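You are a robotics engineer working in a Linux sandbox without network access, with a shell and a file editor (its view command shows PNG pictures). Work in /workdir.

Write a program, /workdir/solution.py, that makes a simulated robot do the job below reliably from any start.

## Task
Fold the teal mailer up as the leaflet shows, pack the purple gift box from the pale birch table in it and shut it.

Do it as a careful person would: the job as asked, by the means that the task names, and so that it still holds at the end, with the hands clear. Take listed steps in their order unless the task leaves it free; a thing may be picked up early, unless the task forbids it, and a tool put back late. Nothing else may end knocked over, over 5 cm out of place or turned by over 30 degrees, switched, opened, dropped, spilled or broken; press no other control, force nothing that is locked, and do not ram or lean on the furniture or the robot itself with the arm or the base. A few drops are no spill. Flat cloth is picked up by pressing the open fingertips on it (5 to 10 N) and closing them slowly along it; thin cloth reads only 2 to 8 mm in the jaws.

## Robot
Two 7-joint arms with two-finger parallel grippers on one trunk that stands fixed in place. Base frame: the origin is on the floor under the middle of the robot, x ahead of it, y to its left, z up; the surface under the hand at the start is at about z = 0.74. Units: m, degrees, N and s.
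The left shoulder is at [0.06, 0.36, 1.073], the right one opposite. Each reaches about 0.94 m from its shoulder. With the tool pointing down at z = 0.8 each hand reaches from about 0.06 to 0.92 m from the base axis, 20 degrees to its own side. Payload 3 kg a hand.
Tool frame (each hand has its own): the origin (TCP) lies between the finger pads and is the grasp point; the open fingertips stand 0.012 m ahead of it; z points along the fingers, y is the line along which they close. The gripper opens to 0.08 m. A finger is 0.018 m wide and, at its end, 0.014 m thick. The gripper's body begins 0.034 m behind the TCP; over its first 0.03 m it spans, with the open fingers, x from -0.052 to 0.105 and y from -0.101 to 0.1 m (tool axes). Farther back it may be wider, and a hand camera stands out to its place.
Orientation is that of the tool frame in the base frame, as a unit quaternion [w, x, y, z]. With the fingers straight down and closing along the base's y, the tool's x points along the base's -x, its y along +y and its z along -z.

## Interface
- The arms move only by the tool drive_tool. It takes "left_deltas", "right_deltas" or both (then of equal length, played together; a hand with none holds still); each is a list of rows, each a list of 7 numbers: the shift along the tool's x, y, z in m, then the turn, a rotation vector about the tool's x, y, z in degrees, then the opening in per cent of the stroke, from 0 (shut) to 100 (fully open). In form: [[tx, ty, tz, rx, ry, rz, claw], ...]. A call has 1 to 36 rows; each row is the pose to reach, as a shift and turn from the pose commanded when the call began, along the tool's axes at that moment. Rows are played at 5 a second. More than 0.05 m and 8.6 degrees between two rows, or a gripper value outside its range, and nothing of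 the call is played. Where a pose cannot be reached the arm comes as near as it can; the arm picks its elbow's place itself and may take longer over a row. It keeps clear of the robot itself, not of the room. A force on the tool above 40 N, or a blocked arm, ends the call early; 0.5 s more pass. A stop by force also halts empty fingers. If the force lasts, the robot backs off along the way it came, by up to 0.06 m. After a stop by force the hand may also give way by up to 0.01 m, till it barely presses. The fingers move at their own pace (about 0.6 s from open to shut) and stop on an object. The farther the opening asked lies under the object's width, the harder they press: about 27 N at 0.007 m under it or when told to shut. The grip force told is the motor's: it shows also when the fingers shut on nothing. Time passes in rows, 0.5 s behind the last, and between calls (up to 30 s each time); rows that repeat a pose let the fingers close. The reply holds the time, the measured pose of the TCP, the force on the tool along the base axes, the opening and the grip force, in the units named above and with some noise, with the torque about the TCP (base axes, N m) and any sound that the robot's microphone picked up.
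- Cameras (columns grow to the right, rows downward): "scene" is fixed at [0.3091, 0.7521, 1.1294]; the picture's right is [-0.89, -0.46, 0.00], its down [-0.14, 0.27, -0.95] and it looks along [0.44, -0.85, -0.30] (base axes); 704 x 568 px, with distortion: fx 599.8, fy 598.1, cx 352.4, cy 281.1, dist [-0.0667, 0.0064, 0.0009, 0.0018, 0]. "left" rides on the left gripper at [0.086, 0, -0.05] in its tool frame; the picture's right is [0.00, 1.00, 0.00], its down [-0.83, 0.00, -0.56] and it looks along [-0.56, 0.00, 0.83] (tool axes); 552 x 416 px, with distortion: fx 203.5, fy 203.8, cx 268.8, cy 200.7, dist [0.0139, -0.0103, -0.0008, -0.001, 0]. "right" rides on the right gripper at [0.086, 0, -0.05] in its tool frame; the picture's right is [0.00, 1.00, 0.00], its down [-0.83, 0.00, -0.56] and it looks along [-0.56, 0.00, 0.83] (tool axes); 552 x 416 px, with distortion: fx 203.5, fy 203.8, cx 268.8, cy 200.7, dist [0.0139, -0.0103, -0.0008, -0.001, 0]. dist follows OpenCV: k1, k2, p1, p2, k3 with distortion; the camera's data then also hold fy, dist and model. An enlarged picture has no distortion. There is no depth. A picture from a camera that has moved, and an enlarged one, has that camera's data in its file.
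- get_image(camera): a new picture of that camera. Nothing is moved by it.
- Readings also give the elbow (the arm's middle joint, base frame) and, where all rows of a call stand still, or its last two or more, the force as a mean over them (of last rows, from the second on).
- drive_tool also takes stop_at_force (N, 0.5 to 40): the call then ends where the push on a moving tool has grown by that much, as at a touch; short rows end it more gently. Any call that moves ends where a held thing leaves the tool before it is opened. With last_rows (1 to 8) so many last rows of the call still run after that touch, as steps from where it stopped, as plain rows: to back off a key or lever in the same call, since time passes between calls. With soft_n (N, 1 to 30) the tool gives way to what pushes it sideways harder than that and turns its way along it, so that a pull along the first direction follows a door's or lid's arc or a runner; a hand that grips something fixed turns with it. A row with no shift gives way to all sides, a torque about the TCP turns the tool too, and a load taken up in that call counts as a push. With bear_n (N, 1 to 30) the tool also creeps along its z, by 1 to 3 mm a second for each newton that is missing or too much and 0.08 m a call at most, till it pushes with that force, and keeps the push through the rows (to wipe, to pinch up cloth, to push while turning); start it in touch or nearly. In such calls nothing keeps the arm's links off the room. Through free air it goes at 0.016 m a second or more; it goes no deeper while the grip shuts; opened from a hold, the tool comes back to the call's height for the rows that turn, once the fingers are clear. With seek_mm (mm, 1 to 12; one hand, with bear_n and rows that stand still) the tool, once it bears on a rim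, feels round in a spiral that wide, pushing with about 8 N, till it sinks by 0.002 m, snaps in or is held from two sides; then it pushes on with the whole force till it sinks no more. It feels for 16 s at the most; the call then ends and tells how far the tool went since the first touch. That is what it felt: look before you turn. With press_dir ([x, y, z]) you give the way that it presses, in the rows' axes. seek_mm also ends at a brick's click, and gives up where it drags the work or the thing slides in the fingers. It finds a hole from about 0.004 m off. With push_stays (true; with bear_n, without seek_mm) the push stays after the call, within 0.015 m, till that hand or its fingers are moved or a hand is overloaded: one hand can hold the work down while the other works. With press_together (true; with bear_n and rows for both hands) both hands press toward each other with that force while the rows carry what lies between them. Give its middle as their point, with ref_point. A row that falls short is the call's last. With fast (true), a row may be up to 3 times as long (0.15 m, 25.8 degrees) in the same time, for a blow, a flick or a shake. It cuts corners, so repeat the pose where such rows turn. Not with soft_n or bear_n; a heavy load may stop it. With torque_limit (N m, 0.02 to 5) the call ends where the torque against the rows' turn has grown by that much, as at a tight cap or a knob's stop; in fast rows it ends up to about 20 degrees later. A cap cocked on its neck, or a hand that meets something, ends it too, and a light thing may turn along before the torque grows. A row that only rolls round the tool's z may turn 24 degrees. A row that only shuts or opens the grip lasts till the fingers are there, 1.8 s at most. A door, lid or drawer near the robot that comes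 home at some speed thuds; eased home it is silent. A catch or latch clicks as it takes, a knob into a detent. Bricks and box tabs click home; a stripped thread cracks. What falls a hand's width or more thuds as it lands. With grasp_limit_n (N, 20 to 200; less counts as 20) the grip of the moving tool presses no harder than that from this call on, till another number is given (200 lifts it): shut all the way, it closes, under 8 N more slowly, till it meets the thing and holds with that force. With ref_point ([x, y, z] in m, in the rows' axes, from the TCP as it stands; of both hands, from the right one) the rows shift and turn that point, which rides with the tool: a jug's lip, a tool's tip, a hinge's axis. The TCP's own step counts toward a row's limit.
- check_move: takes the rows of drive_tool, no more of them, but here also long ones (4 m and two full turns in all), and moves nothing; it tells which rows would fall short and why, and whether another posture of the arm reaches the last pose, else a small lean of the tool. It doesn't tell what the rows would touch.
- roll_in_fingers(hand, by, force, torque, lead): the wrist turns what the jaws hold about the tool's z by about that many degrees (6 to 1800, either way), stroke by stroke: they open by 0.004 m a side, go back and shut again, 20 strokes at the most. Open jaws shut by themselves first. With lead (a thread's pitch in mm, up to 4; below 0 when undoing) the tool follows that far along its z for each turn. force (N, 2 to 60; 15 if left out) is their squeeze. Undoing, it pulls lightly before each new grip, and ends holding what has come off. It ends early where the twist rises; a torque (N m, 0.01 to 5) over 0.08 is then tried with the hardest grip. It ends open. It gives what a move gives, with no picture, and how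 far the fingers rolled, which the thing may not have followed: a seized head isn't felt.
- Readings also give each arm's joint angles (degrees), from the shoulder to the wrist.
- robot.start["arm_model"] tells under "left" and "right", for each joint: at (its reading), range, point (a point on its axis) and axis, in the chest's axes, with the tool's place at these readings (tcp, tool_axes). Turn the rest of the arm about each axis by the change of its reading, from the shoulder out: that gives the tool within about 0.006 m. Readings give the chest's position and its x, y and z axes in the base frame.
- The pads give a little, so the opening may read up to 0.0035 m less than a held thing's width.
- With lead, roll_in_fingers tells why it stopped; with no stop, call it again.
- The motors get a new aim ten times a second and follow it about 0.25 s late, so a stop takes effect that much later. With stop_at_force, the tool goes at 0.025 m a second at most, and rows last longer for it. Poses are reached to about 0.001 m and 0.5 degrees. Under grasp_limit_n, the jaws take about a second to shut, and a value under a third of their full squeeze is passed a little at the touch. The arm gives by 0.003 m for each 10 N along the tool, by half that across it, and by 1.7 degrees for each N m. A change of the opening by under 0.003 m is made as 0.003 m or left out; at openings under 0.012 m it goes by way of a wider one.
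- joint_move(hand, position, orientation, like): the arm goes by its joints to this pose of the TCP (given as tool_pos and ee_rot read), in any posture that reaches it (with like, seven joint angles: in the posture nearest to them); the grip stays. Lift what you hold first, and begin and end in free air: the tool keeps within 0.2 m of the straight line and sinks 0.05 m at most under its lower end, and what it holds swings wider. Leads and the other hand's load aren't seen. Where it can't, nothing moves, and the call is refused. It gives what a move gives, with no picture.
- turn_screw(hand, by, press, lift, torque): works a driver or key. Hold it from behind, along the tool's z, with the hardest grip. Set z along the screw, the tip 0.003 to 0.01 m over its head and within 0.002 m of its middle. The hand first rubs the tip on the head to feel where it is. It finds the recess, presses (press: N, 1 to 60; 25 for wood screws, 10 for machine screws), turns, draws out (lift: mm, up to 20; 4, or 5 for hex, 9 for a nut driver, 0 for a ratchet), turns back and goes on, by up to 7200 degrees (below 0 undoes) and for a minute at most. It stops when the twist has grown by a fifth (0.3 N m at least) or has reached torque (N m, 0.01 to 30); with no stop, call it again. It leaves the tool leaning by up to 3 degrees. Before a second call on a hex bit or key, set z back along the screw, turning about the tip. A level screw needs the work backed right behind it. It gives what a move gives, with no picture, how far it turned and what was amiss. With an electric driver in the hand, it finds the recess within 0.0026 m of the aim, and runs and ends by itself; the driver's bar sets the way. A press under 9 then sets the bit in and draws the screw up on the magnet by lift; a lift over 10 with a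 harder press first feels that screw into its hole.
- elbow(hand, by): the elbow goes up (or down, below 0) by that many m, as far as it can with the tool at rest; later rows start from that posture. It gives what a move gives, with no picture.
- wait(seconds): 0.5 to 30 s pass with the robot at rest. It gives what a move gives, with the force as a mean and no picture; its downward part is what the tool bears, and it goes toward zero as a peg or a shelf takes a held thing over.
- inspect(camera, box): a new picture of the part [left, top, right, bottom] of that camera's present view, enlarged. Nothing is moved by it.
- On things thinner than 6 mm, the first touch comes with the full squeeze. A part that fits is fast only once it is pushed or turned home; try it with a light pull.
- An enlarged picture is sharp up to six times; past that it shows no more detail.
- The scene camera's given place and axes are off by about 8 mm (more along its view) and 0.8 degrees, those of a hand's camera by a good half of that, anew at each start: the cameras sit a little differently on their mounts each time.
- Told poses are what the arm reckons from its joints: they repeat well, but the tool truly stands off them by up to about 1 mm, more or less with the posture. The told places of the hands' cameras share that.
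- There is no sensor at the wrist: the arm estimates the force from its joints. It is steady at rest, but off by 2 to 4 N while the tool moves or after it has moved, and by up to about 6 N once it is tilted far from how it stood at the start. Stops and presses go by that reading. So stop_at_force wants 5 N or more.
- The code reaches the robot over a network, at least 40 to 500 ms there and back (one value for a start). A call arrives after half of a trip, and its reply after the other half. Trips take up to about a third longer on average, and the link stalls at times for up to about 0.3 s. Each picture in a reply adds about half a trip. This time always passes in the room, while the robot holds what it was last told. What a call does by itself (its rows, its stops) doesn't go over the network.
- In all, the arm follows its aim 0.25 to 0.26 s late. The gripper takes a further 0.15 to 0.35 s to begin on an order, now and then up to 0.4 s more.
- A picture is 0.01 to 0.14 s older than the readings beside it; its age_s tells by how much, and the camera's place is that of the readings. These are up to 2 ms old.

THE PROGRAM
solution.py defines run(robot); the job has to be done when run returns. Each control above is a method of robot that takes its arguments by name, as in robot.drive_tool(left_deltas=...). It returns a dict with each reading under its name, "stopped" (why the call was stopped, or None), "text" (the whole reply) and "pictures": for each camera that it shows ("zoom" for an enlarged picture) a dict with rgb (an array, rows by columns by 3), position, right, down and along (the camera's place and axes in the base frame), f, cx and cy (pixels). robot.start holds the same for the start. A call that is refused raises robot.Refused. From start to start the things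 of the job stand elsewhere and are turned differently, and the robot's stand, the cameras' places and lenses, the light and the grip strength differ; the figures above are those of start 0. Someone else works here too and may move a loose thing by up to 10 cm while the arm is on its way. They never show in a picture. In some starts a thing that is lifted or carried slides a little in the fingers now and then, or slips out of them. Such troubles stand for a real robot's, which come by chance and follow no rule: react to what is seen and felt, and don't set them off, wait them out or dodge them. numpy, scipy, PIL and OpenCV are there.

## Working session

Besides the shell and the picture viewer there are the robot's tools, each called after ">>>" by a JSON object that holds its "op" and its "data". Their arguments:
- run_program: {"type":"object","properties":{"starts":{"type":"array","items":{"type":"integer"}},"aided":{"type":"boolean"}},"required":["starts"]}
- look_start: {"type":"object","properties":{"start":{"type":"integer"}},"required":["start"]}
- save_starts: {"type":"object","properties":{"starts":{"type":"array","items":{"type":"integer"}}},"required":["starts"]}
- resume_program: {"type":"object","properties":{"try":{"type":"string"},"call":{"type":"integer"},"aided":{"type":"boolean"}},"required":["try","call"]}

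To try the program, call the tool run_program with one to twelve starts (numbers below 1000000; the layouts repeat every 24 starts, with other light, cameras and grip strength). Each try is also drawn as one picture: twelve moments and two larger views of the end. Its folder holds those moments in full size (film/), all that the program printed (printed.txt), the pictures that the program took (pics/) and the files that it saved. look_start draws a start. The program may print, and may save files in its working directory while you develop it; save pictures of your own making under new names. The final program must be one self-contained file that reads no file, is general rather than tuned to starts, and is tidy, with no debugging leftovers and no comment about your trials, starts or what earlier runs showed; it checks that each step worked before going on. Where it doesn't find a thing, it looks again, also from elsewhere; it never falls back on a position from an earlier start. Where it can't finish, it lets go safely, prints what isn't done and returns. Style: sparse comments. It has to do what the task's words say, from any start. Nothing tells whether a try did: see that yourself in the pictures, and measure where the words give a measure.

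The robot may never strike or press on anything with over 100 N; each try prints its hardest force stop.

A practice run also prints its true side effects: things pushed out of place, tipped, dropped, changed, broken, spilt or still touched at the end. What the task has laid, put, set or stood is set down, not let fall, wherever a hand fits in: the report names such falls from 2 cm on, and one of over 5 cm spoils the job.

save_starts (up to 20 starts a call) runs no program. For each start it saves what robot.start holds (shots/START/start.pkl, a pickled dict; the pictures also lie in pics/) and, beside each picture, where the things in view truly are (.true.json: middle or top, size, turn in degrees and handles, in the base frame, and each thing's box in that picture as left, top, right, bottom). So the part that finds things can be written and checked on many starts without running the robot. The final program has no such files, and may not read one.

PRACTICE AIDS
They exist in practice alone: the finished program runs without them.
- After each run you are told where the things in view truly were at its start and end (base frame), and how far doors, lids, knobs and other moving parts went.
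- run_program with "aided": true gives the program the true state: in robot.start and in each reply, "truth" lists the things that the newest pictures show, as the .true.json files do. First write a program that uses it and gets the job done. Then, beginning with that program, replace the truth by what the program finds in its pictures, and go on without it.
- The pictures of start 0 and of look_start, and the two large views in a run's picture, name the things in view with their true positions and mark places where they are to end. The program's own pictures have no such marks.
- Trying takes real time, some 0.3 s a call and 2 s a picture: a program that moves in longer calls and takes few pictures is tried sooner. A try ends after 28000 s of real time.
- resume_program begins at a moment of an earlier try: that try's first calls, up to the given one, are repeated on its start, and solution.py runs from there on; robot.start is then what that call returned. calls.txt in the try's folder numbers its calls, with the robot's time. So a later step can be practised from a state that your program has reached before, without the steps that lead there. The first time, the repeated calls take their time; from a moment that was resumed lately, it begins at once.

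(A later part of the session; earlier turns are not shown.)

```bash
cd /workdir && ls && cat mk.sh && wc -l dev/*.py && cat dev/lib0.py dev/lib1.py
```

```text
dev
mk.sh
pics
runs
shots
solution.py
start0
tmp
#!/bin/sh
cd /workdir; cat dev/lib0.py dev/lib1.py dev/lib2.py dev/lib3.py dev/$1.py > solution.py
   24 dev/e1.py
   48 dev/e10.py
   16 dev/e11.py
   34 dev/e12.py
   31 dev/e13.py
   19 dev/e14.py
   22 dev/e15.py
   16 dev/e16.py
   27 dev/e17.py
   11 dev/e18.py
   15 dev/e19.py
   20 dev/e2.py
    9 dev/e20.py
   19 dev/e21.py
   18 dev/e22.py
    7 dev/e23.py
   13 dev/e24.py
    4 dev/e25.py
    6 dev/e26.py
   25 dev/e3.py
   25 dev/e4.py
   25 dev/e5.py
   31 dev/e6.py
   17 dev/e7.py
   30 dev/e8.py
   37 dev/e9.py
   83 dev/geo.py
   32 dev/ikx.py
  105 dev/lib0.py
   45 dev/lib1.py
   96 dev/lib2.py
   88 dev/lib3.py
   15 dev/mont.py
   21 dev/ortho.py
   23 dev/selfc.py
   16 dev/selfc2.py
 1073 total
import numpy as np, time
from PIL import Image
from scipy.spatial.transform import Rotation as Rot, Slerp
np.set_printoptions(precision=4, suppress=True, linewidth=200)
H = ('left', 'right')
import builtins
_log = open('log.txt', 'w')
say = builtins.print
def print(*a): builtins.print(*a, file=_log, flush=True)
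def q2R(q): return Rot.from_quat([q[1], q[2], q[3], q[0]]).as_matrix()
def rv(v): return Rot.from_rotvec(np.radians(v)).as_matrix()
def unit(v): v = np.asarray(v, float); return v / np.linalg.norm(v)
def frame(z, x):
    z = unit(z); x = np.asarray(x, float); x = unit(x - z * (x @ z))
    return np.column_stack([x, np.cross(z, x), z])
DOWN = frame([0, 0, -1], [-1, 0, 0])
class Bot:
    def __init__(s, robot):
        s.r = robot; s.last = robot.start; s.cmd = {}; s.grip = {}; s.n = 0; s.loud = False
        for h in H: s.sync(h); s.grip[h] = min(100, 100 * robot.start[h + '_width'] / 0.08)
    def pose(s, h): return np.array(s.last[h + '_tool_pos']), q2R(s.last[h + '_ee_rot'])
    def sync(s, h): s.cmd[h] = s.pose(h)
    def F(s, h): return np.array(s.last[h + '_wrist_force'])
    def line(s, h, way, v=0.04, w=8.0):
        p0, R0 = s.cmd[h]; g0 = s.grip[h]; rows = []
        for item in way:
            p, R, g = (list(item) + [None, None])[:3]
            p = p0 if p is None else np.asarray(p, float); R = R0 if R is None else R; g = g0 if g is None else g
            d = Rot.from_matrix(R0.T @ R).as_rotvec()
            n = max(1, int(np.ceil(max(np.linalg.norm(p - p0) / v, np.degrees(np.linalg.norm(d)) / w) - 1e-6)))
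            for i in range(1, n + 1):
                t = i / n
                rows.append((p0 + t * (p - p0), R0 @ Rot.from_rotvec(t * d).as_matrix(), g))
            p0, R0, g0 = p, R, g
        return rows
    def play(s, rows, **kw):
        n = max(len(r) for r in rows.values())
        rows = {h: r + [r[-1]] * (n - len(r)) for h, r in rows.items()}
        for k in range(0, n, 36):
            a = {}
            for h, r in rows.items():
                p0, R0 = s.cmd[h]
                a[h + '_deltas'] = [[*map(float, R0.T @ (p - p0)), *map(float, np.degrees(Rot.from_matrix(R0.T @ R).as_rotvec())), float(g)] for p, R, g in r[k:k + 36]]
            t = time.time()
            s.last = s.r.drive_tool(**a, **kw); s.n += 1
            for h, r in rows.items():
                p, R, g = r[k:k + 36][-1]; s.cmd[h] = (p, R); s.grip[h] = g
            short = 'out of reach' in s.last['text']
            if s.last['stopped'] or 'bear_n' in kw or short:
                for h in rows: s.sync(h)
            print(f"#{s.n} t={s.last['time_s']} ", *[f"{h[0]} p={s.pose(h)[0]} err={1000*(s.pose(h)[0]-rows[h][min(n-1,k+35)][0]).round(4)} ang={np.degrees(Rot.from_matrix(s.pose(h)[1]@rows[h][min(n-1,k+35)][1].T).as_rotvec()).round(1)} F={s.F(h)} M={s.last[h+'_moment']} w={s.last[h+'_width']} g={s.last[h+'_finger_force']} q={np.round(s.last[h+'_joint angles']).astype(int)} e={np.round(s.last[h+'_elbow'],2)}" for h in rows])
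            extra = [l for l in s.last['text'].split('\n') if not l.startswith(('left_', 'right_', 'time_s', 'chest', 'left joints', 'right joints', 'stops so far'))]
            if extra: print('   >', ' | '.join(extra)[:500])
            if any('sound' in e or 'click' in e for e in extra): say('   >', ' | '.join(extra)[:200])
            if short or (s.last['stopped'] and 'stop_at_force' not in kw): raise SystemError(' | '.join(extra)[:300])
            if s.last['stopped']: return False
        return True
    def go(s, h, *way, v=0.04, w=8.0, **kw): return s.play({h: s.line(h, way, v, w)}, **kw)
    def both(s, lw, rw, v=0.04, w=8.0, **kw): return s.play({'left': s.line('left', lw, v, w), 'right': s.line('right', rw, v, w)}, **kw)
    def snap(s, cam, name, box=None):
        r = s.r.inspect(camera=cam, box=[int(b) for b in box]) if box is not None else s.r.get_image(camera=cam)
        p = r['pictures']['zoom' if box is not None else cam]
        Image.fromarray(np.asarray(p['rgb']).astype(np.uint8)).save(name + '.png')
        s.tr = r.get('truth'); return p
    def angles(s, tr=None):
        tr = tr or s.tr or []
        (say if s.loud else print)('   ANG', {t['name'].replace('teal mailer ', ''): t['now'] for t in tr if 'now' in t and abs(t['now']) > 0.4}, [(t['centre'], t['yaw'], t['tilt']) for t in tr if t['name'] == 'teal mailer'], 'seen', len(tr))
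def project(p, P):
    d = np.asarray(P) - p['position']; w = d @ p['along']
    return np.array([p['cx'] + p['f'] * (d @ p['right']) / w, p['cy'] + p['f'] * (d @ p['down']) / w])
def zoom_at(b, cam, P, half, name):
    p = b.r.start['pictures']['scene'] if cam == 'scene' and 'scene' in b.r.start.get('pictures', {}) else b.r.get_image(camera=cam)['pictures'][cam]
    u, v = project(p, P); h, w = p['rgb'].shape[:2]; hv = half * h / w
    u = np.clip(u, half, w - half); v = np.clip(v, hv, h - hv)
    return b.snap(cam, name, [u - half, v - hv, u + half, v + hv])
def mailer(tr):
    m = [t for t in tr if t['name'] == 'teal mailer'][0]
    Rm = rv([0, 0, m['yaw']]); c = np.array([*m['centre'][:2], 0.74])
    return c, Rm
def look(b, name, P=None, half=110):
    if P is None: P = [0.6, 0.05, 0.77]
    zoom_at(b, 'scene', P, half, name); b.angles()

def run(robot):
    try: main(robot)
    except SystemError as e: say('ABORT', e)
def ang(b, name=None):
    d = {}
    for cam in ('scene', 'right', 'left'):
        b.snap(cam, 'x'); d.update({t['name'].replace('teal mailer ', ''): t['now'] for t in b.tr if 'now' in t})
        if name in d: return d[name]
    return d if name is None else None
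Z = np.array([0, 0, 1.0])
def where(b):
    for cam in ('scene', 'right', 'left'):
        b.snap(cam, 'x')
        if any(t['name'] == 'teal mailer' for t in b.tr): return mailer(b.tr)
def allang(b, cams=('scene', 'right', 'left')):
    d = {}; c = None
    for cam in cams:
        b.snap(cam, 'x'); d.update({t['name'].replace('teal mailer ', ''): t['now'] for t in b.tr if 'now' in t})
        for t in b.tr:
            if t['name'] == 'teal mailer': c = (t['centre'], t['yaw'], t['tilt'])
    return ' '.join(f"{''.join(w[0] for w in k.split())}={v:.0f}" for k, v in sorted(d.items()) if abs(v) > 1), c
from scipy.optimize import fsolve
def yaw_of(M): return np.degrees(np.arctan2(M[1, 0], M[0, 0]))
def wrap(a): return (a + 180) % 360 - 180
def sind(a): return np.sin(np.radians(a))
def cosd(a): return np.cos(np.radians(a))
RH = {'left': frame([0, -0.15, -1], [0, 1, 0]), 'right': frame([0, 0.15, -1], [0, -1, 0])}
def stroke(b, c, M, pts, d, dpsi, ctr=(0, 0), dz=0.003):
    P = {h: c + M @ np.array([*q, 0]) for h, q in pts.items()}; z0 = 0.0152; o = c + M @ [*ctr, 0]
    b.play({h: b.line(h, [(P[h] + Z * 0.05, RH[h], 0), (P[h] + Z * (z0 + 0.003),)]) for h in pts})
    b.play({h: b.line(h, [(P[h] + Z * (z0 - dz),)], v=0.002) for h in pts})
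    n = int((np.linalg.norm(d) + (abs(np.radians(dpsi)) * max(np.linalg.norm(P[h] - o) for h in pts))) / 0.008) + 1
    b.play({h: [(o + np.array([*d, 0]) * t + rv([0, 0, dpsi * t]) @ (P[h] - o) + Z * (z0 - dz), RH[h], 0) for t in np.arange(1, n + 1) / n] + b.line(h, []) for h in pts})
    b.play({h: b.line(h, [(b.cmd[h][0] + Z * 0.04,)]) for h in pts})
def lowest(R, w):
    return min((R @ [sx * 0.009, sy * (w / 2 + 0.0135), 0.012])[2] for sx in (-1, 1) for sy in (-1, 1))
def press_pose(P, R, w):
    """fingertips' lowest edge at P"""
    p = P - R @ [0.009 * -np.sign(round(R[2, 0], 3)), 0, 0.012]; p[2] = P[2] - lowest(R, w)
    return p
def push_pose(o, u, A, lean, L, r, over=0.008, g=0):
    """finger side behind a flap hinged at o, flat along u, raised by A"""
    R = frame(-Z - u * np.tan(np.radians(lean)), u); d = u * cosd(A) + Z * sind(A); n = u * sind(A) - Z * cosd(A)
    e = o + d * L + R[:, 2] * over if A + lean <= 90 else o + d * r + n * 0.001
    return e + R @ [0.009, 0, -0.012], R, g
PAIRS = [((-0.156, 0), (0.156, 0)), ((0, 0.213), (0, -0.074))]
def place(b, ct, yt, tol=0.004, n=14):
    for i in range(n):
        c, M = where(b); y = yaw_of(M); e = wrap(yt - y); say('  place', c[:2], round(y, 1))
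        ctr = np.array([0, 0.055, 0]); d = (np.array([*ct, 0.74]) + rv([0, 0, yt]) @ ctr - c - M @ ctr)[:2]
        if abs(e) < 2 and np.linalg.norm(np.array(ct) - c[:2]) < tol: return c, M
        dpsi = np.clip(e / 0.78, -42, 42)
        if abs(e) > 30: d = d + [0.08, 0]
        d = d * min(1.15, (0.04 if abs(e) > 30 else 0.1) / np.linalg.norm(d))
        Mm = M @ rv([0, 0, dpsi * 0.5])
        pr = max(PAIRS, key=lambda q: abs((Mm @ unit([q[0][0] - q[1][0], q[0][1] - q[1][1], 0]))[1]))
        pr = sorted(pr, key=lambda q: -(Mm @ [*q, 0])[1]); pts = {}
        for h, q in zip(H, pr):
            q = np.array([*q, 0.]); mv = M.T @ [*d, 0] + np.radians(dpsi) * np.cross(Z, q - ctr)
            pts[h] = (q - 0.1 * mv)[:2]
        try: stroke(b, c, M, pts, d, dpsi, ctr[:2])
        except SystemError as e:
            say('stop', e); b.play({h: b.line(h, [(b.cmd[h][0] + Z * 0.04, None, 0)]) for h in H})
    return where(b)
def edge_pose(R, local, P, g=0):
    """tool pose that puts the tool point `local` at P"""
    return P - R @ np.asarray(local, float), R, g
```

```bash
cd /workdir && cat dev/lib2.py dev/lib3.py dev/e26.py dev/mont.py
```

```text
HAND = {1: 'right', -1: 'left'}
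def leaning(l, lean):
    l = unit(l); return frame(-Z * cosd(lean) - l * sind(lean), l)
def top(p, z=0.97): return np.array([p[0], p[1], max(z, p[2])])
def fly(b, h, p, R, g): return [(top(b.cmd[h][0]),), (top(p), R, g), (p,)]
def park(b, hands=H):
    b.play({h: b.line(h, fly(b, h, np.array([0.5, 0.36 if h == 'left' else -0.3, 0.97]), RH[h], None)) for h in hands})
def carry(b, c, M, ct, yt, via=None):
    h = 'left'; g = np.array([0.03, -0.052, 0.027]); Rg = frame(-Z, [-1, 0, 0]); ct = np.array([*ct, 0.74]); Mt = rv([0, 0, yt])
    b.go(h, *fly(b, h, c + M @ g + Z * 0.05, M @ Rg, 45), (c + M @ g,))
    b.go(h, (None, None, 0)); say('pinch', b.last['left_width'])
    way = [(np.array([*via, 0.74]) + M @ g + Z * 0.001, M @ Rg)] if via is not None else []
    b.go(h, *way, (ct + Mt @ g + Z * 0.001, Mt @ Rg), v=0.015, w=6)
    b.go(h, (ct + Mt @ g,), (None, None, 45), (None,), (None,), (None,), (None,), (ct + Mt @ g + Z * 0.09,))
def hold_flap(b, c, M, sx, press=0.004):
    R = leaning(M @ [sx, 0, 0], 10); p = press_pose(c + M @ [sx * 0.15, 0, 0.002], R, 0.05); h = HAND[sx]
    return fly(b, h, p + Z * 0.004, R, 62), [(p - Z * press,)]
def ear_pose(c, M, sx, sy, B, phi, gap=0.0, h=0.015, r=0.036, lean=22):
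    ex = np.array([sx, 0, 0.]); up = np.array([0, sy * cosd(B), sind(B)]); inn = np.array([0, -sy * sind(B), cosd(B)]); fw = np.array([0, -sy, 0.])
    P = np.array([sx * 0.0835, sy * 0.051, 0.001]) + h * up + r * (cosd(phi) * ex + sind(phi) * inn) + (0.001 + gap) * (sind(phi) * ex - cosd(phi) * inn)
    ph = np.clip(phi - 25, -10, 85 if sy > 0 else 65)
    R = leaning(cosd(ph) * ex + sind(ph) * fw, lean); s = np.sign(R[:, 1] @ (cosd(ph) * fw - sind(ph) * ex))
    return c + M @ (P - R @ [-0.009, s * 0.0135, 0.012]), M @ R, 0
def fold_ear(b, c, M, sx, sy, B, most=155):
    h = HAND[sx]; at = lambda phi, gap=0, hh=None: ear_pose(c, M, sx, sy, B, phi, gap, hh or np.interp(phi, [95, most], [0.021, 0.0105])); out = M @ [sx, 0, 0]
    p, R, g = at(-8, 0.004)
    b.go(h, (p + out * 0.04 + Z * 0.07, R, 0), (p + out * 0.015 + Z * 0.02,), (p,))
    b.play({h: [at(a) for a in np.linspace(-8, most, 28)]}); say(' top', allang(b, ('scene',))[0])
    b.play({h: [at(a, 0, 0.0105) for a in np.linspace(most, 70, 12)]})
    b.go(h, (b.cmd[h][0] + out * 0.02 + Z * 0.02,), (b.cmd[h][0] + out * 0.05 + Z * 0.07,))

def d2(a): return np.array([cosd(a), 0, sind(a)])
def side_pose(c, M, sx, A, roll, lean, w, s=0.036, y=-0.005, gap=0.0):
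    """inner finger on the side flap; outer wall raised by A, inner wall rolled by roll"""
    H3 = np.array([0.0857, y, 0.001]) + 0.0441 * d2(A) + 0.0047 * d2(A + roll / 2); g = A + roll; n = d2(g - 90)
    zt = d2(270 - lean); across = d2(-lean)
    if g + lean <= 90: corner = H3 + 0.043 * d2(g) + 0.008 * zt + gap * across
    else: corner = H3 + s * d2(g) + (0.001 + gap) * n
    p = corner + across * (w / 2 + (0.0135 if g + lean <= 180 else 0)) - 0.012 * zt
    m = np.array([sx, 1, 1]); return c + M @ (p * m), M @ frame(zt * m, [0, -1, 0]), w / 0.0008
def fold_side(b, c, M, sx):
    h = HAND[sx]; w = 0.03; at = lambda *a, **k: side_pose(c, M, sx, *a, w=w, **k); out = M @ [sx, 0, 0]
    p, R, g = at(0, 0, 25, gap=0.003)
    b.go(h, *fly(b, h, p + out * 0.025 - Z * 0.004, R, g), (p - Z * 0.004,))
    b.play({h: [at(a, 0, 25) for a in np.linspace(0, 30, 9)]}); say(' 30', b.F(h), *allang(b))
    b.play({h: [at(a, 0, 25) for a in np.linspace(30, 90, 13)]}); say(' 90', b.F(h), *allang(b))
    b.play({h: [at(90, r, np.interp(r, [0, 70], [25, 15])) for r in np.linspace(0, 74, 12)]}); say(' r74', b.F(h), *allang(b)); look(b, 's1', c + Z * 0.04, 100)
    b.play({h: [at(90, r, np.interp(r, [76, 130], [15, 0]), s=np.interp(r, [76, 115, 140], [0.0225, 0.026, 0.035])) for r in np.linspace(76, 140, 12)]}); say(' r140', b.F(h), *allang(b)); look(b, 's2', c + Z * 0.04, 100)
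    b.go(HAND[-sx], (b.cmd[HAND[-sx]][0] + Z * 0.03,))
    p = c + M @ [sx * 0.0833, -0.005, 0.024]
    b.play({h: [(b.cmd[h][0] + (p - b.cmd[h][0]) * t, b.cmd[h][1], g * (1 - t)) for t in np.linspace(0, 1, 7)] + [(p, b.cmd[h][1], 0)] * 4}); say(' shut', b.last[h + '_width'], b.F(h), *allang(b))
def table_edge(robot):
    xs = [t['centre'][0] for t in robot.start['truth'] if t['name'] == 'gift box']
    for x in xs:
        if min(abs(x - v) for v in (0.69, 0.74, 0.79, 0.84)) < 0.0006 and xs.count(x) > 1: return x - 0.21
def fold_front(b, c, M, stops=(152,)):
    W = lambda x, y, z: c + M @ np.array([x, y, z])
    Rl = leaning(M @ [0, 1, 0], 20); pl = press_pose(W(0.03, 0.035, 0.002), Rl, 0.05)
    o = W(-0.055, -0.051, 0.001); u = M @ [0, -1, 0]
    at = lambda A: push_pose(o, u, A, np.interp(A, [20, 60], [25, 10]), 0.044, 0.036)
    p, R, g = at(0)
    b.both([(pl + Z * 0.05, Rl, 62), (pl + Z * 0.004,)], [(p + u * 0.02 + Z * 0.08, R, 0), (p + u * 0.02 - Z * 0.004,)])
    b.both([(pl - Z * 0.006,)], [(p + u * 0.002 - Z * 0.004,)], v=0.0025)
    prev = 0
    for A in stops:
        b.play({'right': [at(a) for a in np.linspace(prev, A, int((A - prev) / 6) + 2)]}); s = (A, b.F('right'), allang(b, ('scene', 'right'))[0])
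        b.play({'right': [at(a) for a in np.arange(A, 70, -10)]}); prev = 75; say(*s, '->', allang(b, ('scene', 'right'))[0])
    b.both([(b.cmd['left'][0] + Z * 0.03,), (b.cmd['left'][0] + [0, 0.15, 0.1],)], [(b.cmd['right'][0] + Z * 0.1,)])
def elbows(b, z=1.22):
    for h in H:
        d = z - b.last[h + '_elbow'][2]
        if abs(d) > 0.02: b.last = b.r.elbow(hand=h, by=float(d))
    say('elbows', b.last['left_elbow'], b.last['right_elbow'])
def fold_back(b, c, M, stops=(150, 156, 162)):
    W = lambda x, y, z: c + M @ np.array([x, y, z])
    Rr = leaning(M @ [0, -1, 0], 20); pr = press_pose(W(0.03, -0.02, 0.002), Rr, 0.05)
    o = W(-0.05, 0.051, 0.001); u = M @ [0, 1, 0]
    at = lambda A, lean, r: push_pose(o, u, A, lean, 0.181, r)
    p, R, g = at(0, 25, 0)
    b.both([(p + u * 0.02 + Z * 0.08, R, 0), (p + u * 0.02 - Z * 0.004,)], [(pr + Z * 0.09, Rr, 62), (pr + Z * 0.004,)])
    b.both([(p + u * 0.002 - Z * 0.004,)], [(pr - Z * 0.006,)], v=0.0025)
    b.play({'left': [at(a, 25, 0) for a in np.linspace(0, 15, 6)] + [at(a, 25, 0.173) for a in np.linspace(20, 95, 16)] + [at(a, 25, 0.173) for a in np.linspace(88, 30, 7)]})
    R = leaning(u, 45)
    arc = lambda A, r: o + r * (u * cosd(A) + Z * sind(A)) + 0.001 * (u * sind(A) - Z * cosd(A))
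    blk = lambda A: edge_pose(R, (-0.052, 0, -0.046), arc(A, 0.108)); tip = lambda A: edge_pose(R, (-0.009, 0, 0.012), arc(A, 0.038))
    b.go('left', (b.cmd['left'][0] + u * 0.05,), (blk(35)[0] + u * 0.09, R), (blk(35)[0] + u * 0.03, R))
    b.go('left', blk(35), v=0.008)
    b.play({'left': [blk(a) for a in np.linspace(35, 80, 12)]}); prev = 82
    for A in stops:
        b.play({'left': [tip(a) for a in np.linspace(prev, A, int((A - prev) / 4) + 2)]}); prev = A
        say(A, b.F('left'), b.F('right'), allang(b)[0])
        if np.linalg.norm(b.F('left')) > 29: break
    b.play({'left': [tip(a) for a in np.arange(prev, 65, -10)]})
    b.go('left', (b.cmd['left'][0] + u * 0.08 + Z * 0.02,), (b.cmd['left'][0] + u * 0.22 + Z * 0.12, RH['left']))
    b.go('right', (b.cmd['right'][0] + Z * 0.03,), (b.cmd['right'][0] + Z * 0.08 - u * 0.02,), (b.cmd['right'][0] + Z * 0.15 - u * 0.15,))
    say(*allang(b))
def hold_ears(b, c, M, sx, lean=35):
    h = HAND[sx]; R = leaning(M @ [sx, 0, 0], lean); at = lambda z: c + M @ [sx * 0.087, 0, z] - R @ [0, 0, 0.012]
    b.go(h, *fly(b, h, at(0.056), R, 100))
    b.go(h, (at(0.046),), v=0.002)
    b.play({h: [(at(z), R, w / 0.0008) for z, w in zip(np.linspace(0.045, 0.038, 8), np.linspace(0.077, 0.054, 8))]}); say('held', b.F(h), *allang(b))
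def hold_base(b, c, M, sx, x=0.04, y=-0.002):
    h = HAND[sx]; R = M @ leaning([0, -1, 0], 0); p = c + M @ [sx * x, y, 0.014]
    b.go(h, *fly(b, h, p + Z * 0.004, R, 22)); b.go(h, (p - Z * 0.004,), v=0.002)
def raise_side(b, c, M, sx):
    h = HAND[sx]; R = leaning([sx, -0.15, 0], 40)
    def at(A, r):
        q = np.array([0.0857, -0.043, 0.001]) + r * d2(A) + 0.001 * d2(A - 90)
        return c + M @ (q * [sx, 1, 1] - R @ [-0.009, 0, 0.012]), M @ R, 0
    p, Rw, g = at(-11, 0.083); out = M @ [sx, 0, 0]
    b.go(h, *fly(b, h, p + out * 0.03, Rw, 0), (p,))
    path = lambda a0, a1, n: [at(a, np.interp(a, [0, 90], [0.082, 0.087])) for a in np.linspace(a0, a1, n)]
    b.play({h: path(-11, 45, 14)})
    b.play({h: path(45, 96, 12)})
    b.play({h: path(96, 30, 10)})
    b.go(h, (b.cmd[h][0] + out * 0.04,), (b.cmd[h][0] + out * 0.05 + Z * 0.1,)); say(' free', *allang(b))
def wall_grip(c, M, sx, lean, w, x=0.0833, z=0.02):
    m = np.array([sx, 1, 1]); return c + M @ [sx * x, -0.005, z], M @ frame(d2(270 - lean) * m, [0, -1, 0]), w / 0.0008
def roll_side(b, c, M, sx):
    h = HAND[sx]; w = 0.03; at = lambda *a, **k: side_pose(c, M, sx, *a, w=w, **k); out = M @ [sx, 0, 0]
    rep = lambda s: say(s, b.last[h + '_width'], b.F(h), *allang(b, (h,)))
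    def tip(A):
        zt = d2(240); corner = np.array([0.0857, -0.005, 0.001]) + 0.085 * d2(A) + 0.001 * d2(A - 90); m = np.array([sx, 1, 1])
        return c + M @ ((corner + d2(-30) * (w / 2 + 0.0135) - 0.012 * zt) * m), M @ frame(zt * m, [0, -1, 0]), w / 0.0008
    p, R, g = tip(33)
    b.go(h, *fly(b, h, p + out * 0.025, R, g), (p,))
    b.play({h: [tip(a) for a in np.linspace(33, 90, 12)] + [at(90, r, np.interp(r, [0, 70], [30, 15])) for r in np.linspace(0, 74, 11)]
        + [at(90, r, np.interp(r, [76, 130], [15, 0]), s=np.interp(r, [76, 115, 140], [0.0225, 0.026, 0.035])) for r in np.linspace(76, 140, 12)]}); rep('r140')
    b.play({h: [wall_grip(c, M, sx, -10 * t, 0.03 - 0.008 * t, 0.072 + 0.005 * t, 0.032 - 0.008 * t) for t in np.linspace(0, 1, 5)]
        + [wall_grip(c, M, sx, -10, 0.022 - 0.008 * t, 0.077 + 0.003 * t, 0.024 - 0.004 * t) for t in np.linspace(0, 1, 5)] + [wall_grip(c, M, sx, -10, 0, 0.082, 0.02)] * 5}); rep('shut')
    for k in range(3):
        b.go(h, wall_grip(c, M, sx, 12, 0, 0.0833, 0.021), wall_grip(c, M, sx, -5, 0, 0.0833, 0.019), w=3); rep('rock')
        if 'click' in b.last['text']: break
    b.go(h, wall_grip(c, M, sx, 0, 0.03, z=0.021), *[(None,)] * 4, wall_grip(c, M, sx, 0, 0.03, z=0.08))
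def hold_wall(b, c, M, sx, lean=35):
    h = HAND[sx]; R = leaning(M @ [sx, -0.3, 0], lean); at = lambda z: c + M @ [sx * 0.0867, -0.005, z] - R @ [0, 0, 0.012]
    b.go(h, *fly(b, h, at(0.051), R, 0)); b.go(h, (at(0.0425),), v=0.002); say('held', b.F(h))
WIDE = [-83, 51, 98, 137, -57, 68, 50]
def rest(b, hands=H):
    home = {h: np.array([0.52, 0.28 if h == 'left' else -0.28, 0.97]) for h in hands}
    b.play({h: b.line(h, [(top(b.cmd[h][0]),), (home[h], DOWN)]) for h in hands})
    for h in hands:
        if np.abs(np.array(b.last[h + '_joint angles']) - WIDE).max() > 15:
            print('posture', h, b.last[h + '_joint angles'])
            b.last = b.r.joint_move(hand=h, position=home[h].tolist(), orientation=[0, 0, 1, 0], like=WIDE); b.sync(h)
            print('   ->', b.last[h + '_joint angles'], b.last[h + '_elbow'], b.last[h + '_tool_pos'], b.last['time_s'])
def lid_axes(M, a): return M @ [0, -sind(a), cosd(a)], M @ [0, -cosd(a), -sind(a)]
LID = np.array([0, 0.0516, 0.0445])
def lid_now(b):
    d = {}
    for cam in ('scene', 'right', 'left'):
        b.snap(cam, 'x'); d.update({t['name'].replace('teal mailer ', ''): t['now'] for t in b.tr if 'now' in t})
    return d['lid'] - 0.8
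def crease(b, h, o, u, n, R, L):
    rep = lambda s: say(s, b.last[h + '_width'], b.F(h), *allang(b))
    lead = R @ [-0.009 * np.sign(R[:, 0] @ u), 0, 0.012]
    def at(phi, gap=0.0):
        r = np.interp(phi, [0, 60, 90, 90.01, 150], [L - 0.009, L - 0.006, L, L - 0.0135, L - 0.008])
        tip = r * np.array([cosd(phi), sind(phi)]) + (0.001 + gap) * np.array([sind(phi), -cosd(phi)])
        pad = tip[1] - (0.0135 if phi <= 90 else 0); w = 0.024 if phi <= 90 else max(pad + 0.002, 0.013)
        return o + u * tip[0] + n * (pad - w / 2) - lead, R, w / 0.0008
    p, _, g = at(0, 0.008)
    b.go(h, *fly(b, h, p + u * 0.03, R, g), (p,))
    b.play({h: [at(0, 0.004)] + [at(a) for a in np.linspace(0, 30, 6)]}); rep(30)
    b.play({h: [at(a) for a in np.linspace(30, 90, 10)]}); rep(90)
    b.play({h: [at(a) for a in np.linspace(95, 150, 10)]}); rep(150)
    p = o - u * (L - 0.006) + n * 0.002 - lead
    b.go(h, (p, R, 0), *[(None,)] * 5); rep('shut')
    return p
def fold_wing(b, c, M, sx, a, release=True):
    h = HAND[sx]; e, n = lid_axes(M, a); u = M @ [sx, 0, 0]; R = frame(-u * sind(65) - e * cosd(65), u)
    p = crease(b, h, c + M @ (LID + [sx * 0.078, 0, 0]) + e * 0.058, u, n, R, 0.035)
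    if release:
        b.go(h, (p + n * 0.015, R, 50), (p + n * 0.02 + u * 0.02, R, 60), (p + n * 0.02 + u * 0.06,), v=0.005); say('free', *allang(b))
def fold_tuck(b, c, M, a):
    ex = M @ [1, 0, 0]; o = c + M @ LID
    def side(a, g=0, out=0.0):
        e, n = lid_axes(M, a); return o - ex * (0.0815 + out) + e * 0.066, frame(ex * sind(70) - e * cosd(70), -ex), g
    b.go('left', *fly(b, 'left', *side(a, 60, 0.06)), side(a, 60)); b.go('left', side(a), *[(None,)] * 5); say('lid', b.last['left_width'], b.F('left'), *allang(b))
    b.play({'left': [side(t) for t in np.r_[np.linspace(a, 20, 12), np.linspace(20, 0, 5)]]}); say('up', b.F('left'), *allang(b))
    e, n = lid_axes(M, 0); R = frame(-e * cosd(8) - ex * sind(8), ex)
    q = crease(b, 'right', o + e * 0.0995 - ex * 0.01, e, n, R, 0.038)
    b.go('right', (q + n * 0.015, R, 50), (q + n * 0.02 + e * 0.02, R, 60), (q + n * 0.02 + e * 0.06,), v=0.005); say('free', *allang(b))
    b.go('left', side(0, 40), *[(None,)] * 3, side(0, 40, 0.06))
def main(robot):
    b = Bot(robot); c, M = where(b); a = lid_now(b)
    fold_tuck(b, c, M, a); rest(b); look(b, 'w0', c + Z * 0.06, 110)
    for sx in (1, -1):
        c, M = where(b); a = lid_now(b)
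        hold_base(b, c, M, -sx, y=-0.025); fold_wing(b, c, M, sx, a); rest(b); look(b, f'w{sx+2}', c + Z * 0.06, 110)
import sys, cv2, numpy as np, glob, os
def mont(files, out, cols=3, w=640):
    ims=[]
    for f in files:
        im=cv2.imread(f); h=int(im.shape[0]*w/im.shape[1]); im=cv2.resize(im,(w,h),interpolation=cv2.INTER_AREA if w<im.shape[1] else cv2.INTER_CUBIC)
        cv2.putText(im,os.path.basename(f)[:-4],(4,18),0,0.6,(0,255,255),2); ims.append(im)
    h=max(i.shape[0] for i in ims)
    ims=[cv2.copyMakeBorder(i,0,h-i.shape[0],0,0,0) for i in ims]
    while len(ims)%cols: ims.append(np.zeros_like(ims[0]))
    cv2.imwrite(out,np.vstack([np.hstack(ims[i:i+cols]) for i in range(0,len(ims),cols)]))
if __name__=='__main__':
    d=sorted(glob.glob('/workdir/runs/*'))[-1] if sys.argv[1]=='last' else glob.glob('/workdir/runs/'+sys.argv[1]+'*')[0]
    cols=int(sys.argv[2]); w=int(sys.argv[3]); fs=[]
    for p in sys.argv[4:]: fs+=sorted(glob.glob(d+'/'+p+'.png'))
    print(d,len(fs)); mont(fs,'/workdir/tmp/m.png',cols,w)
```

```bash
cd /workdir && ls runs | tail -20; ls shots | head -30; ls pics | head; ls runs/040_start0 runs/043*; cat dev/geo.py; nproc; free -g
```

```text
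027_start0
028_start0
029_start0
030_start20
030_start23
030_start6
031_start8
032_start23
032_start6
033_start0
034_start0
035_start0
036_start0
037_start0
038_start0
039_start0
040_start0
041_start0
042_start0
043_start0
0
1
10
11
12
13
14
15
16
17
18
19
2
20
21
22
23
3
4
5
6
7
8
9
runs/040_start0:
calls.txt
film
film.png
log.txt
pics
printed.txt
solution.py
w1.png
w2.png
x.png

runs/043_start0:
calls.txt
film
film.png
log.txt
pics
printed.txt
solution.py
w0.png
w3.png
x.png
import numpy as np, cv2, pickle, itertools
from scipy.spatial.transform import Rotation as Rot
from scipy.spatial import ConvexHull
np.set_printoptions(precision=4, suppress=True, linewidth=200)
def rv(v): return Rot.from_rotvec(np.radians(v)).as_matrix()
def unit(v): v=np.asarray(v,float); return v/np.linalg.norm(v)
def frame(z,x):
    z=unit(z); x=np.asarray(x,float); x=unit(x-z*(x@z)); return np.column_stack([x,np.cross(z,x),z])
def q2R(q): return Rot.from_quat([q[1], q[2], q[3], q[0]]).as_matrix()
def box(x,y,z): return np.array(list(itertools.product(x,y,z)),float)
def cyl(a,b,r,n=12):
    a=np.array(a,float);b=np.array(b,float); d=unit(b-a); F=frame(d,[0.3,0.5,0.81]); t=np.arange(n)*2*np.pi/n
    ring=r*(np.outer(np.cos(t),F[:,0])+np.outer(np.sin(t),F[:,1])); return np.vstack([a+ring,b+ring])
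CAMR=np.array([[0,1,0],[-0.83,0,-0.56],[-0.56,0,0.83]]).T
def hand(w):
    P={}
    for s,n in((1,'f+'),(-1,'f-')):
        o=w/2
        P[n+'tip']=box((-0.009,0.009),(s*o,s*(o+0.0135)),(0.012,-0.006))
        P[n]=np.vstack([box((-0.009,0.009),(s*(o+0.006),s*(o+0.0135)),(-0.005,)),box((-0.0105,0.0105),(s*(o+0.012),s*(o+0.026)),(-0.024,)),box((-0.0105,0.0105),(s*(o+0.004),s*(o+0.026)),(-0.036,))])
    P['body']=np.vstack([box((-0.016,0.016),(-0.098,0.098),(-0.034,)),box((-0.02,0.02),(-0.102,0.102),(-0.045,)),box((-0.027,0.027),(-0.102,0.102),(-0.085,)),box((-0.031,0.031),(-0.09,0.09),(-0.105,))])
    P['blk']=box((-0.052,-0.025),(-0.02,0.02),(-0.046,-0.09))
    P['cam']=box((-0.0125,0.0125),(-0.0125,0.0125),(-0.027,-0.002))@CAMR.T+[0.086,0,-0.05]
    P['stalk']=cyl([0.03,0,-0.1],[0.09,0,-0.062],0.006,6)
    P['pilot']=box((-0.04,0.04),(-0.09,-0.03),(-0.105,-0.145))
    P['cable']=box((-0.015,0.015),(0.03,0.102),(-0.1,-0.127))
    P['l7']=cyl([0,0,-0.1],[0,0,-0.16],0.045)
    return P
AM=pickle.load(open('/workdir/shots/0/start.pkl','rb'))['arm_model']
CH=np.array([0,0,1.0731])
def fk(h,q):
    m=AM[h]; R=np.eye(3); t=np.zeros(3); pts=[];axs=[];Ts=[]
    for i in range(7):
        a=R@unit(m['axis'][i]); p=R@np.array(m['point'][i])+t
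        pts.append(p+CH); axs.append(a)
        Q=Rot.from_rotvec(a*np.radians(q[i]-m['at'][i])).as_matrix()
        R=Q@R; t=Q@(t-p)+p
    Rt=Rot.from_matrix(np.array(m['tool_axes']).T).as_matrix()
    return R@np.array(m['tcp'])+t+CH, R@Rt, np.array(pts), np.array(axs)
def ik(h,p,R,q0=None,it=100):
    m=AM[h]; q=np.array(m['at'] if q0 is None else q0,float); rg=np.array(m['range']); mid=rg.mean(1); half=(rg[:,1]-rg[:,0])/2
    for k in range(it):
        pp,RR,pts,axs=fk(h,q)
        e=np.r_[p-pp,0.3*Rot.from_matrix(R@RR.T).as_rotvec()]
        J=np.vstack([np.cross(axs,pp-pts).T,0.3*axs.T])
        n=np.linalg.norm(e)
        if n>0.1:e*=0.1/n
        Ji=J.T@np.linalg.inv(J@J.T+1e-4*np.eye(6))
        u=(q-mid)/half
        dq=Ji@e+(np.eye(7)-Ji@J)@(-0.15*u**5-0.02*np.radians(q-m['at'])*[0,0,1,0,0,0,0])*(k<it-10)
        q=np.clip(q+np.degrees(dq),rg[:,0],rg[:,1])
        if n<2e-4 and np.abs(dq).max()<2e-3:break
    return q,n,np.min(np.minimum(q-rg[:,0],rg[:,1]-q))
def links(h,q):
    p,R,pts,axs=fk(h,q); P={}
    w=pts[5]; f=p-R[:,2]*0.207; a6=axs[5]
    P['l6']=np.vstack([cyl(f+R[:,2]*0.05,f-R[:,2]*0.075,0.046),cyl(w-a6*0.05,w+a6*0.05,0.05)])
    d=unit(w-pts[3]); sg=1
    P['l5']=np.vstack([cyl(w,w+sg*a6*0.125,0.05),cyl(w-d*0.2,w-d*0.2+sg*a6*0.08,0.04)])
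    P['l5b']=cyl(w-d*0.15,pts[3],0.06)
    u=R@unit([1,-1,0])
    return P
def proj(p,P):
    d=np.asarray(P)-p['position']; w=d@p['along']; x=(d@p['right'])/w; y=(d@p['down'])/w
    k1,k2,p1,p2,k3=p.get('dist',np.zeros(5)); r2=x*x+y*y; f=1+k1*r2+k2*r2*r2
    return np.stack([(x*f+2*p1*x*y+p2*(r2+2*x*x))*p['f']+p['cx'],(y*f+p1*(r2+2*y*y)+2*p2*x*y)*p.get('fy',p['f'])+p['cy']],-1)

from scipy.optimize import nnls
def dist(A,B):
    ca,cb=A.mean(0),B.mean(0)
    g=np.linalg.norm(ca-cb)-np.linalg.norm(A-ca,axis=1).max()-np.linalg.norm(B-cb,axis=1).max()
    if g>0.04: return g
    W=30.0; na,nb=len(A),len(B)
    Mx=np.vstack([np.hstack([(A-ca).T,-(B-ca).T]),W*np.r_[np.ones(na),np.zeros(nb)],W*np.r_[np.zeros(na),np.ones(nb)]])
    x,r=nnls(Mx,np.array([0,0,0,W,W]),maxiter=2000); return np.linalg.norm(Mx[:3]@x)
def world(h,p,R,w=0.0,arm=True,q0=None):
    P={k:v@R.T+p for k,v in hand(w).items()}; info=None
    if arm:
        q,e,mg=ik(h,p,R,q0); P.update(links(h,q)); info=(q.round(0),round(e,4),round(mg))
    return P,info
def closest(A,B,n=3):
    return [(round(1000*d,1),a,b) for d,a,b in sorted((dist(A[a],B[b]),a,b) for a in A for b in B)[:n]]
def low(A,n=3): return sorted((round(float(v[:,2].min()-0.74)*1000,1),k) for k,v in A.items() if not k.startswith('f'))[:n]
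2
               total        used        free      shared  buff/cache   available
Mem:               3           0           3           0           0           3
Swap:              0           0           0
```

View /workdir/start0/pics/000_scene.png

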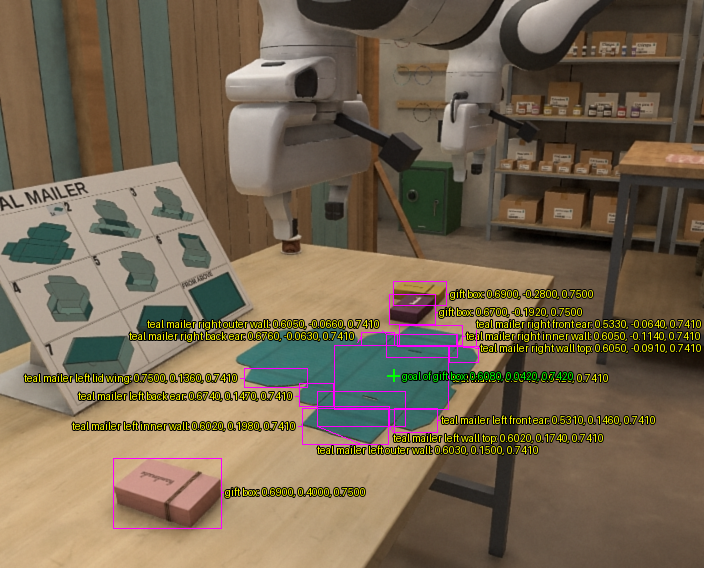

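```bash
cd /workdir && python3 dev/mont.py 040 2 700 'w1' 'w2' && cat runs/040_start0/printed.txt | tail -20 && tail -5 runs/040_start0/calls.txt; ls runs/00[3-6]*/; ls tmp
```

```text
/workdir/runs/040_start0 2
pinch 0.0019
bw=89 fw=90 lbe=89 lfe=89 liw=92 llw=-1 low=89 lwt=87 l=-28 rwt=90 tf=1 ([0.558, 0.06, 0.741], -90.0, 0)
30 0.0241 [ 1.9 -0.2 -2.2] bw=90 fw=90 lbe=89 lfe=89 liw=92 llw=-1 low=89 lwt=87 l=-20 rbe=89 rfe=89 riw=89 rlw=4 row=89 rwt=90 tf=1 ([0.557, 0.068, 0.741], -91.0, 0)
90 0.0241 [ 0.5 -4.6 -2.2] bw=91 fw=90 lfe=89 liw=92 llw=-1 low=89 lwt=87 l=-8 rbe=89 riw=89 rlw=37 row=89 rwt=90 ([0.557, 0.068, 0.741], -91.0, 0)
150 0.0163 [-1.  -2.6 -1.2] bw=90 fw=90 lfe=89 liw=92 low=89 lwt=87 l=-29 rbe=89 riw=89 rlw=127 row=89 rwt=90 tf=1 ([0.558, 0.07, 0.741], -89.0, 0)
shut 0.003 [ 0.1 -4.9 -1. ] bw=90 fw=90 lfe=89 liw=92 low=89 lwt=87 l=-28 rbe=89 riw=89 rlw=172 row=89 rwt=90 tf=1 ([0.558, 0.07, 0.741], -89.0, 0)
free bw=91 fw=90 lfe=89 liw=92 llw=-1 low=89 lwt=87 l=-26 rbe=89 riw=89 rlw=97 row=89 rwt=90 ([0.557, 0.069, 0.741], -90.0, 0)
30 0.0237 [ 1.3  2.5 -1.5] bw=91 fw=90 lbe=89 liw=92 llw=4 low=89 lwt=87 l=-18 rbe=89 rfe=89 riw=89 rlw=97 row=89 rwt=90 ([0.556, 0.063, 0.741], -89.0, 0)
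90 0.0237 [-0.4  2.7 -1.7] bw=91 fw=90 liw=92 llw=72 low=89 lwt=87 l=-17 rbe=89 rfe=89 riw=89 rlw=97 row=89 rwt=90 ([0.556, 0.063, 0.741], -89.0, 0)
150 0.0163 [ 0.7  3.8 -0.4] bw=90 fw=90 liw=92 llw=140 low=89 lwt=87 l=-28 rbe=89 rfe=89 riw=89 row=89 rwt=90 tf=1 ([0.556, 0.062, 0.741], -89.0, 0)
shut 0.0041 [0.9 1.6 1.8] bw=90 fw=90 liw=92 llw=172 low=89 lwt=87 l=-27 rbe=89 rfe=89 riw=89 row=89 rwt=90 tf=1 ([0.556, 0.062, 0.741], -89.0, 0)
free bw=90 fw=90 liw=92 llw=96 low=89 lwt=87 l=-26 rbe=89 rfe=89 riw=89 rlw=97 row=89 rwt=90 ([0.556, 0.063, 0.741], -89.0, 0)
341 474.2 s get_image
342 478.6 s drive_tool
343 480.4 s joint_move
344 480.5 s get_image
345 480.6 s inspect
runs/003_start0/:
calls.txt
film
film.png
pics
printed.txt
solution.py
z0.png
z1.png
z2.png
z3.png
z4.png
z5.png
z6.png

runs/004_start0/:
a0.png
a1.png
a2.png
a3.png
a4.png
a5.png
a6.pkl
a6.png
a70.pkl
a70.png
a71.pkl
a71.png
a72.pkl
a72.png
a73.pkl
a73.png
calls.txt
film
film.png
pics
printed.txt
solution.py

runs/005_start0/:
b0.png
b1.png
b21.png
b22.png
b23.png
b24.png
b25.png
b26.png
calls.txt
film
film.png
pics
printed.txt
solution.py

runs/006_start0/:
c0.png
c1.png
calls.txt
d045.png
d060.png
d090.png
d110.png
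d130.png
d150.png
f045.png
f060.png
f090.png
f110.png
f130.png
f150.png
film
film.png
log.txt
pics
printed.txt
solution.py
x.png
lay0.png
lay1.png
m.png
m1.png
m2.png
t.py
```

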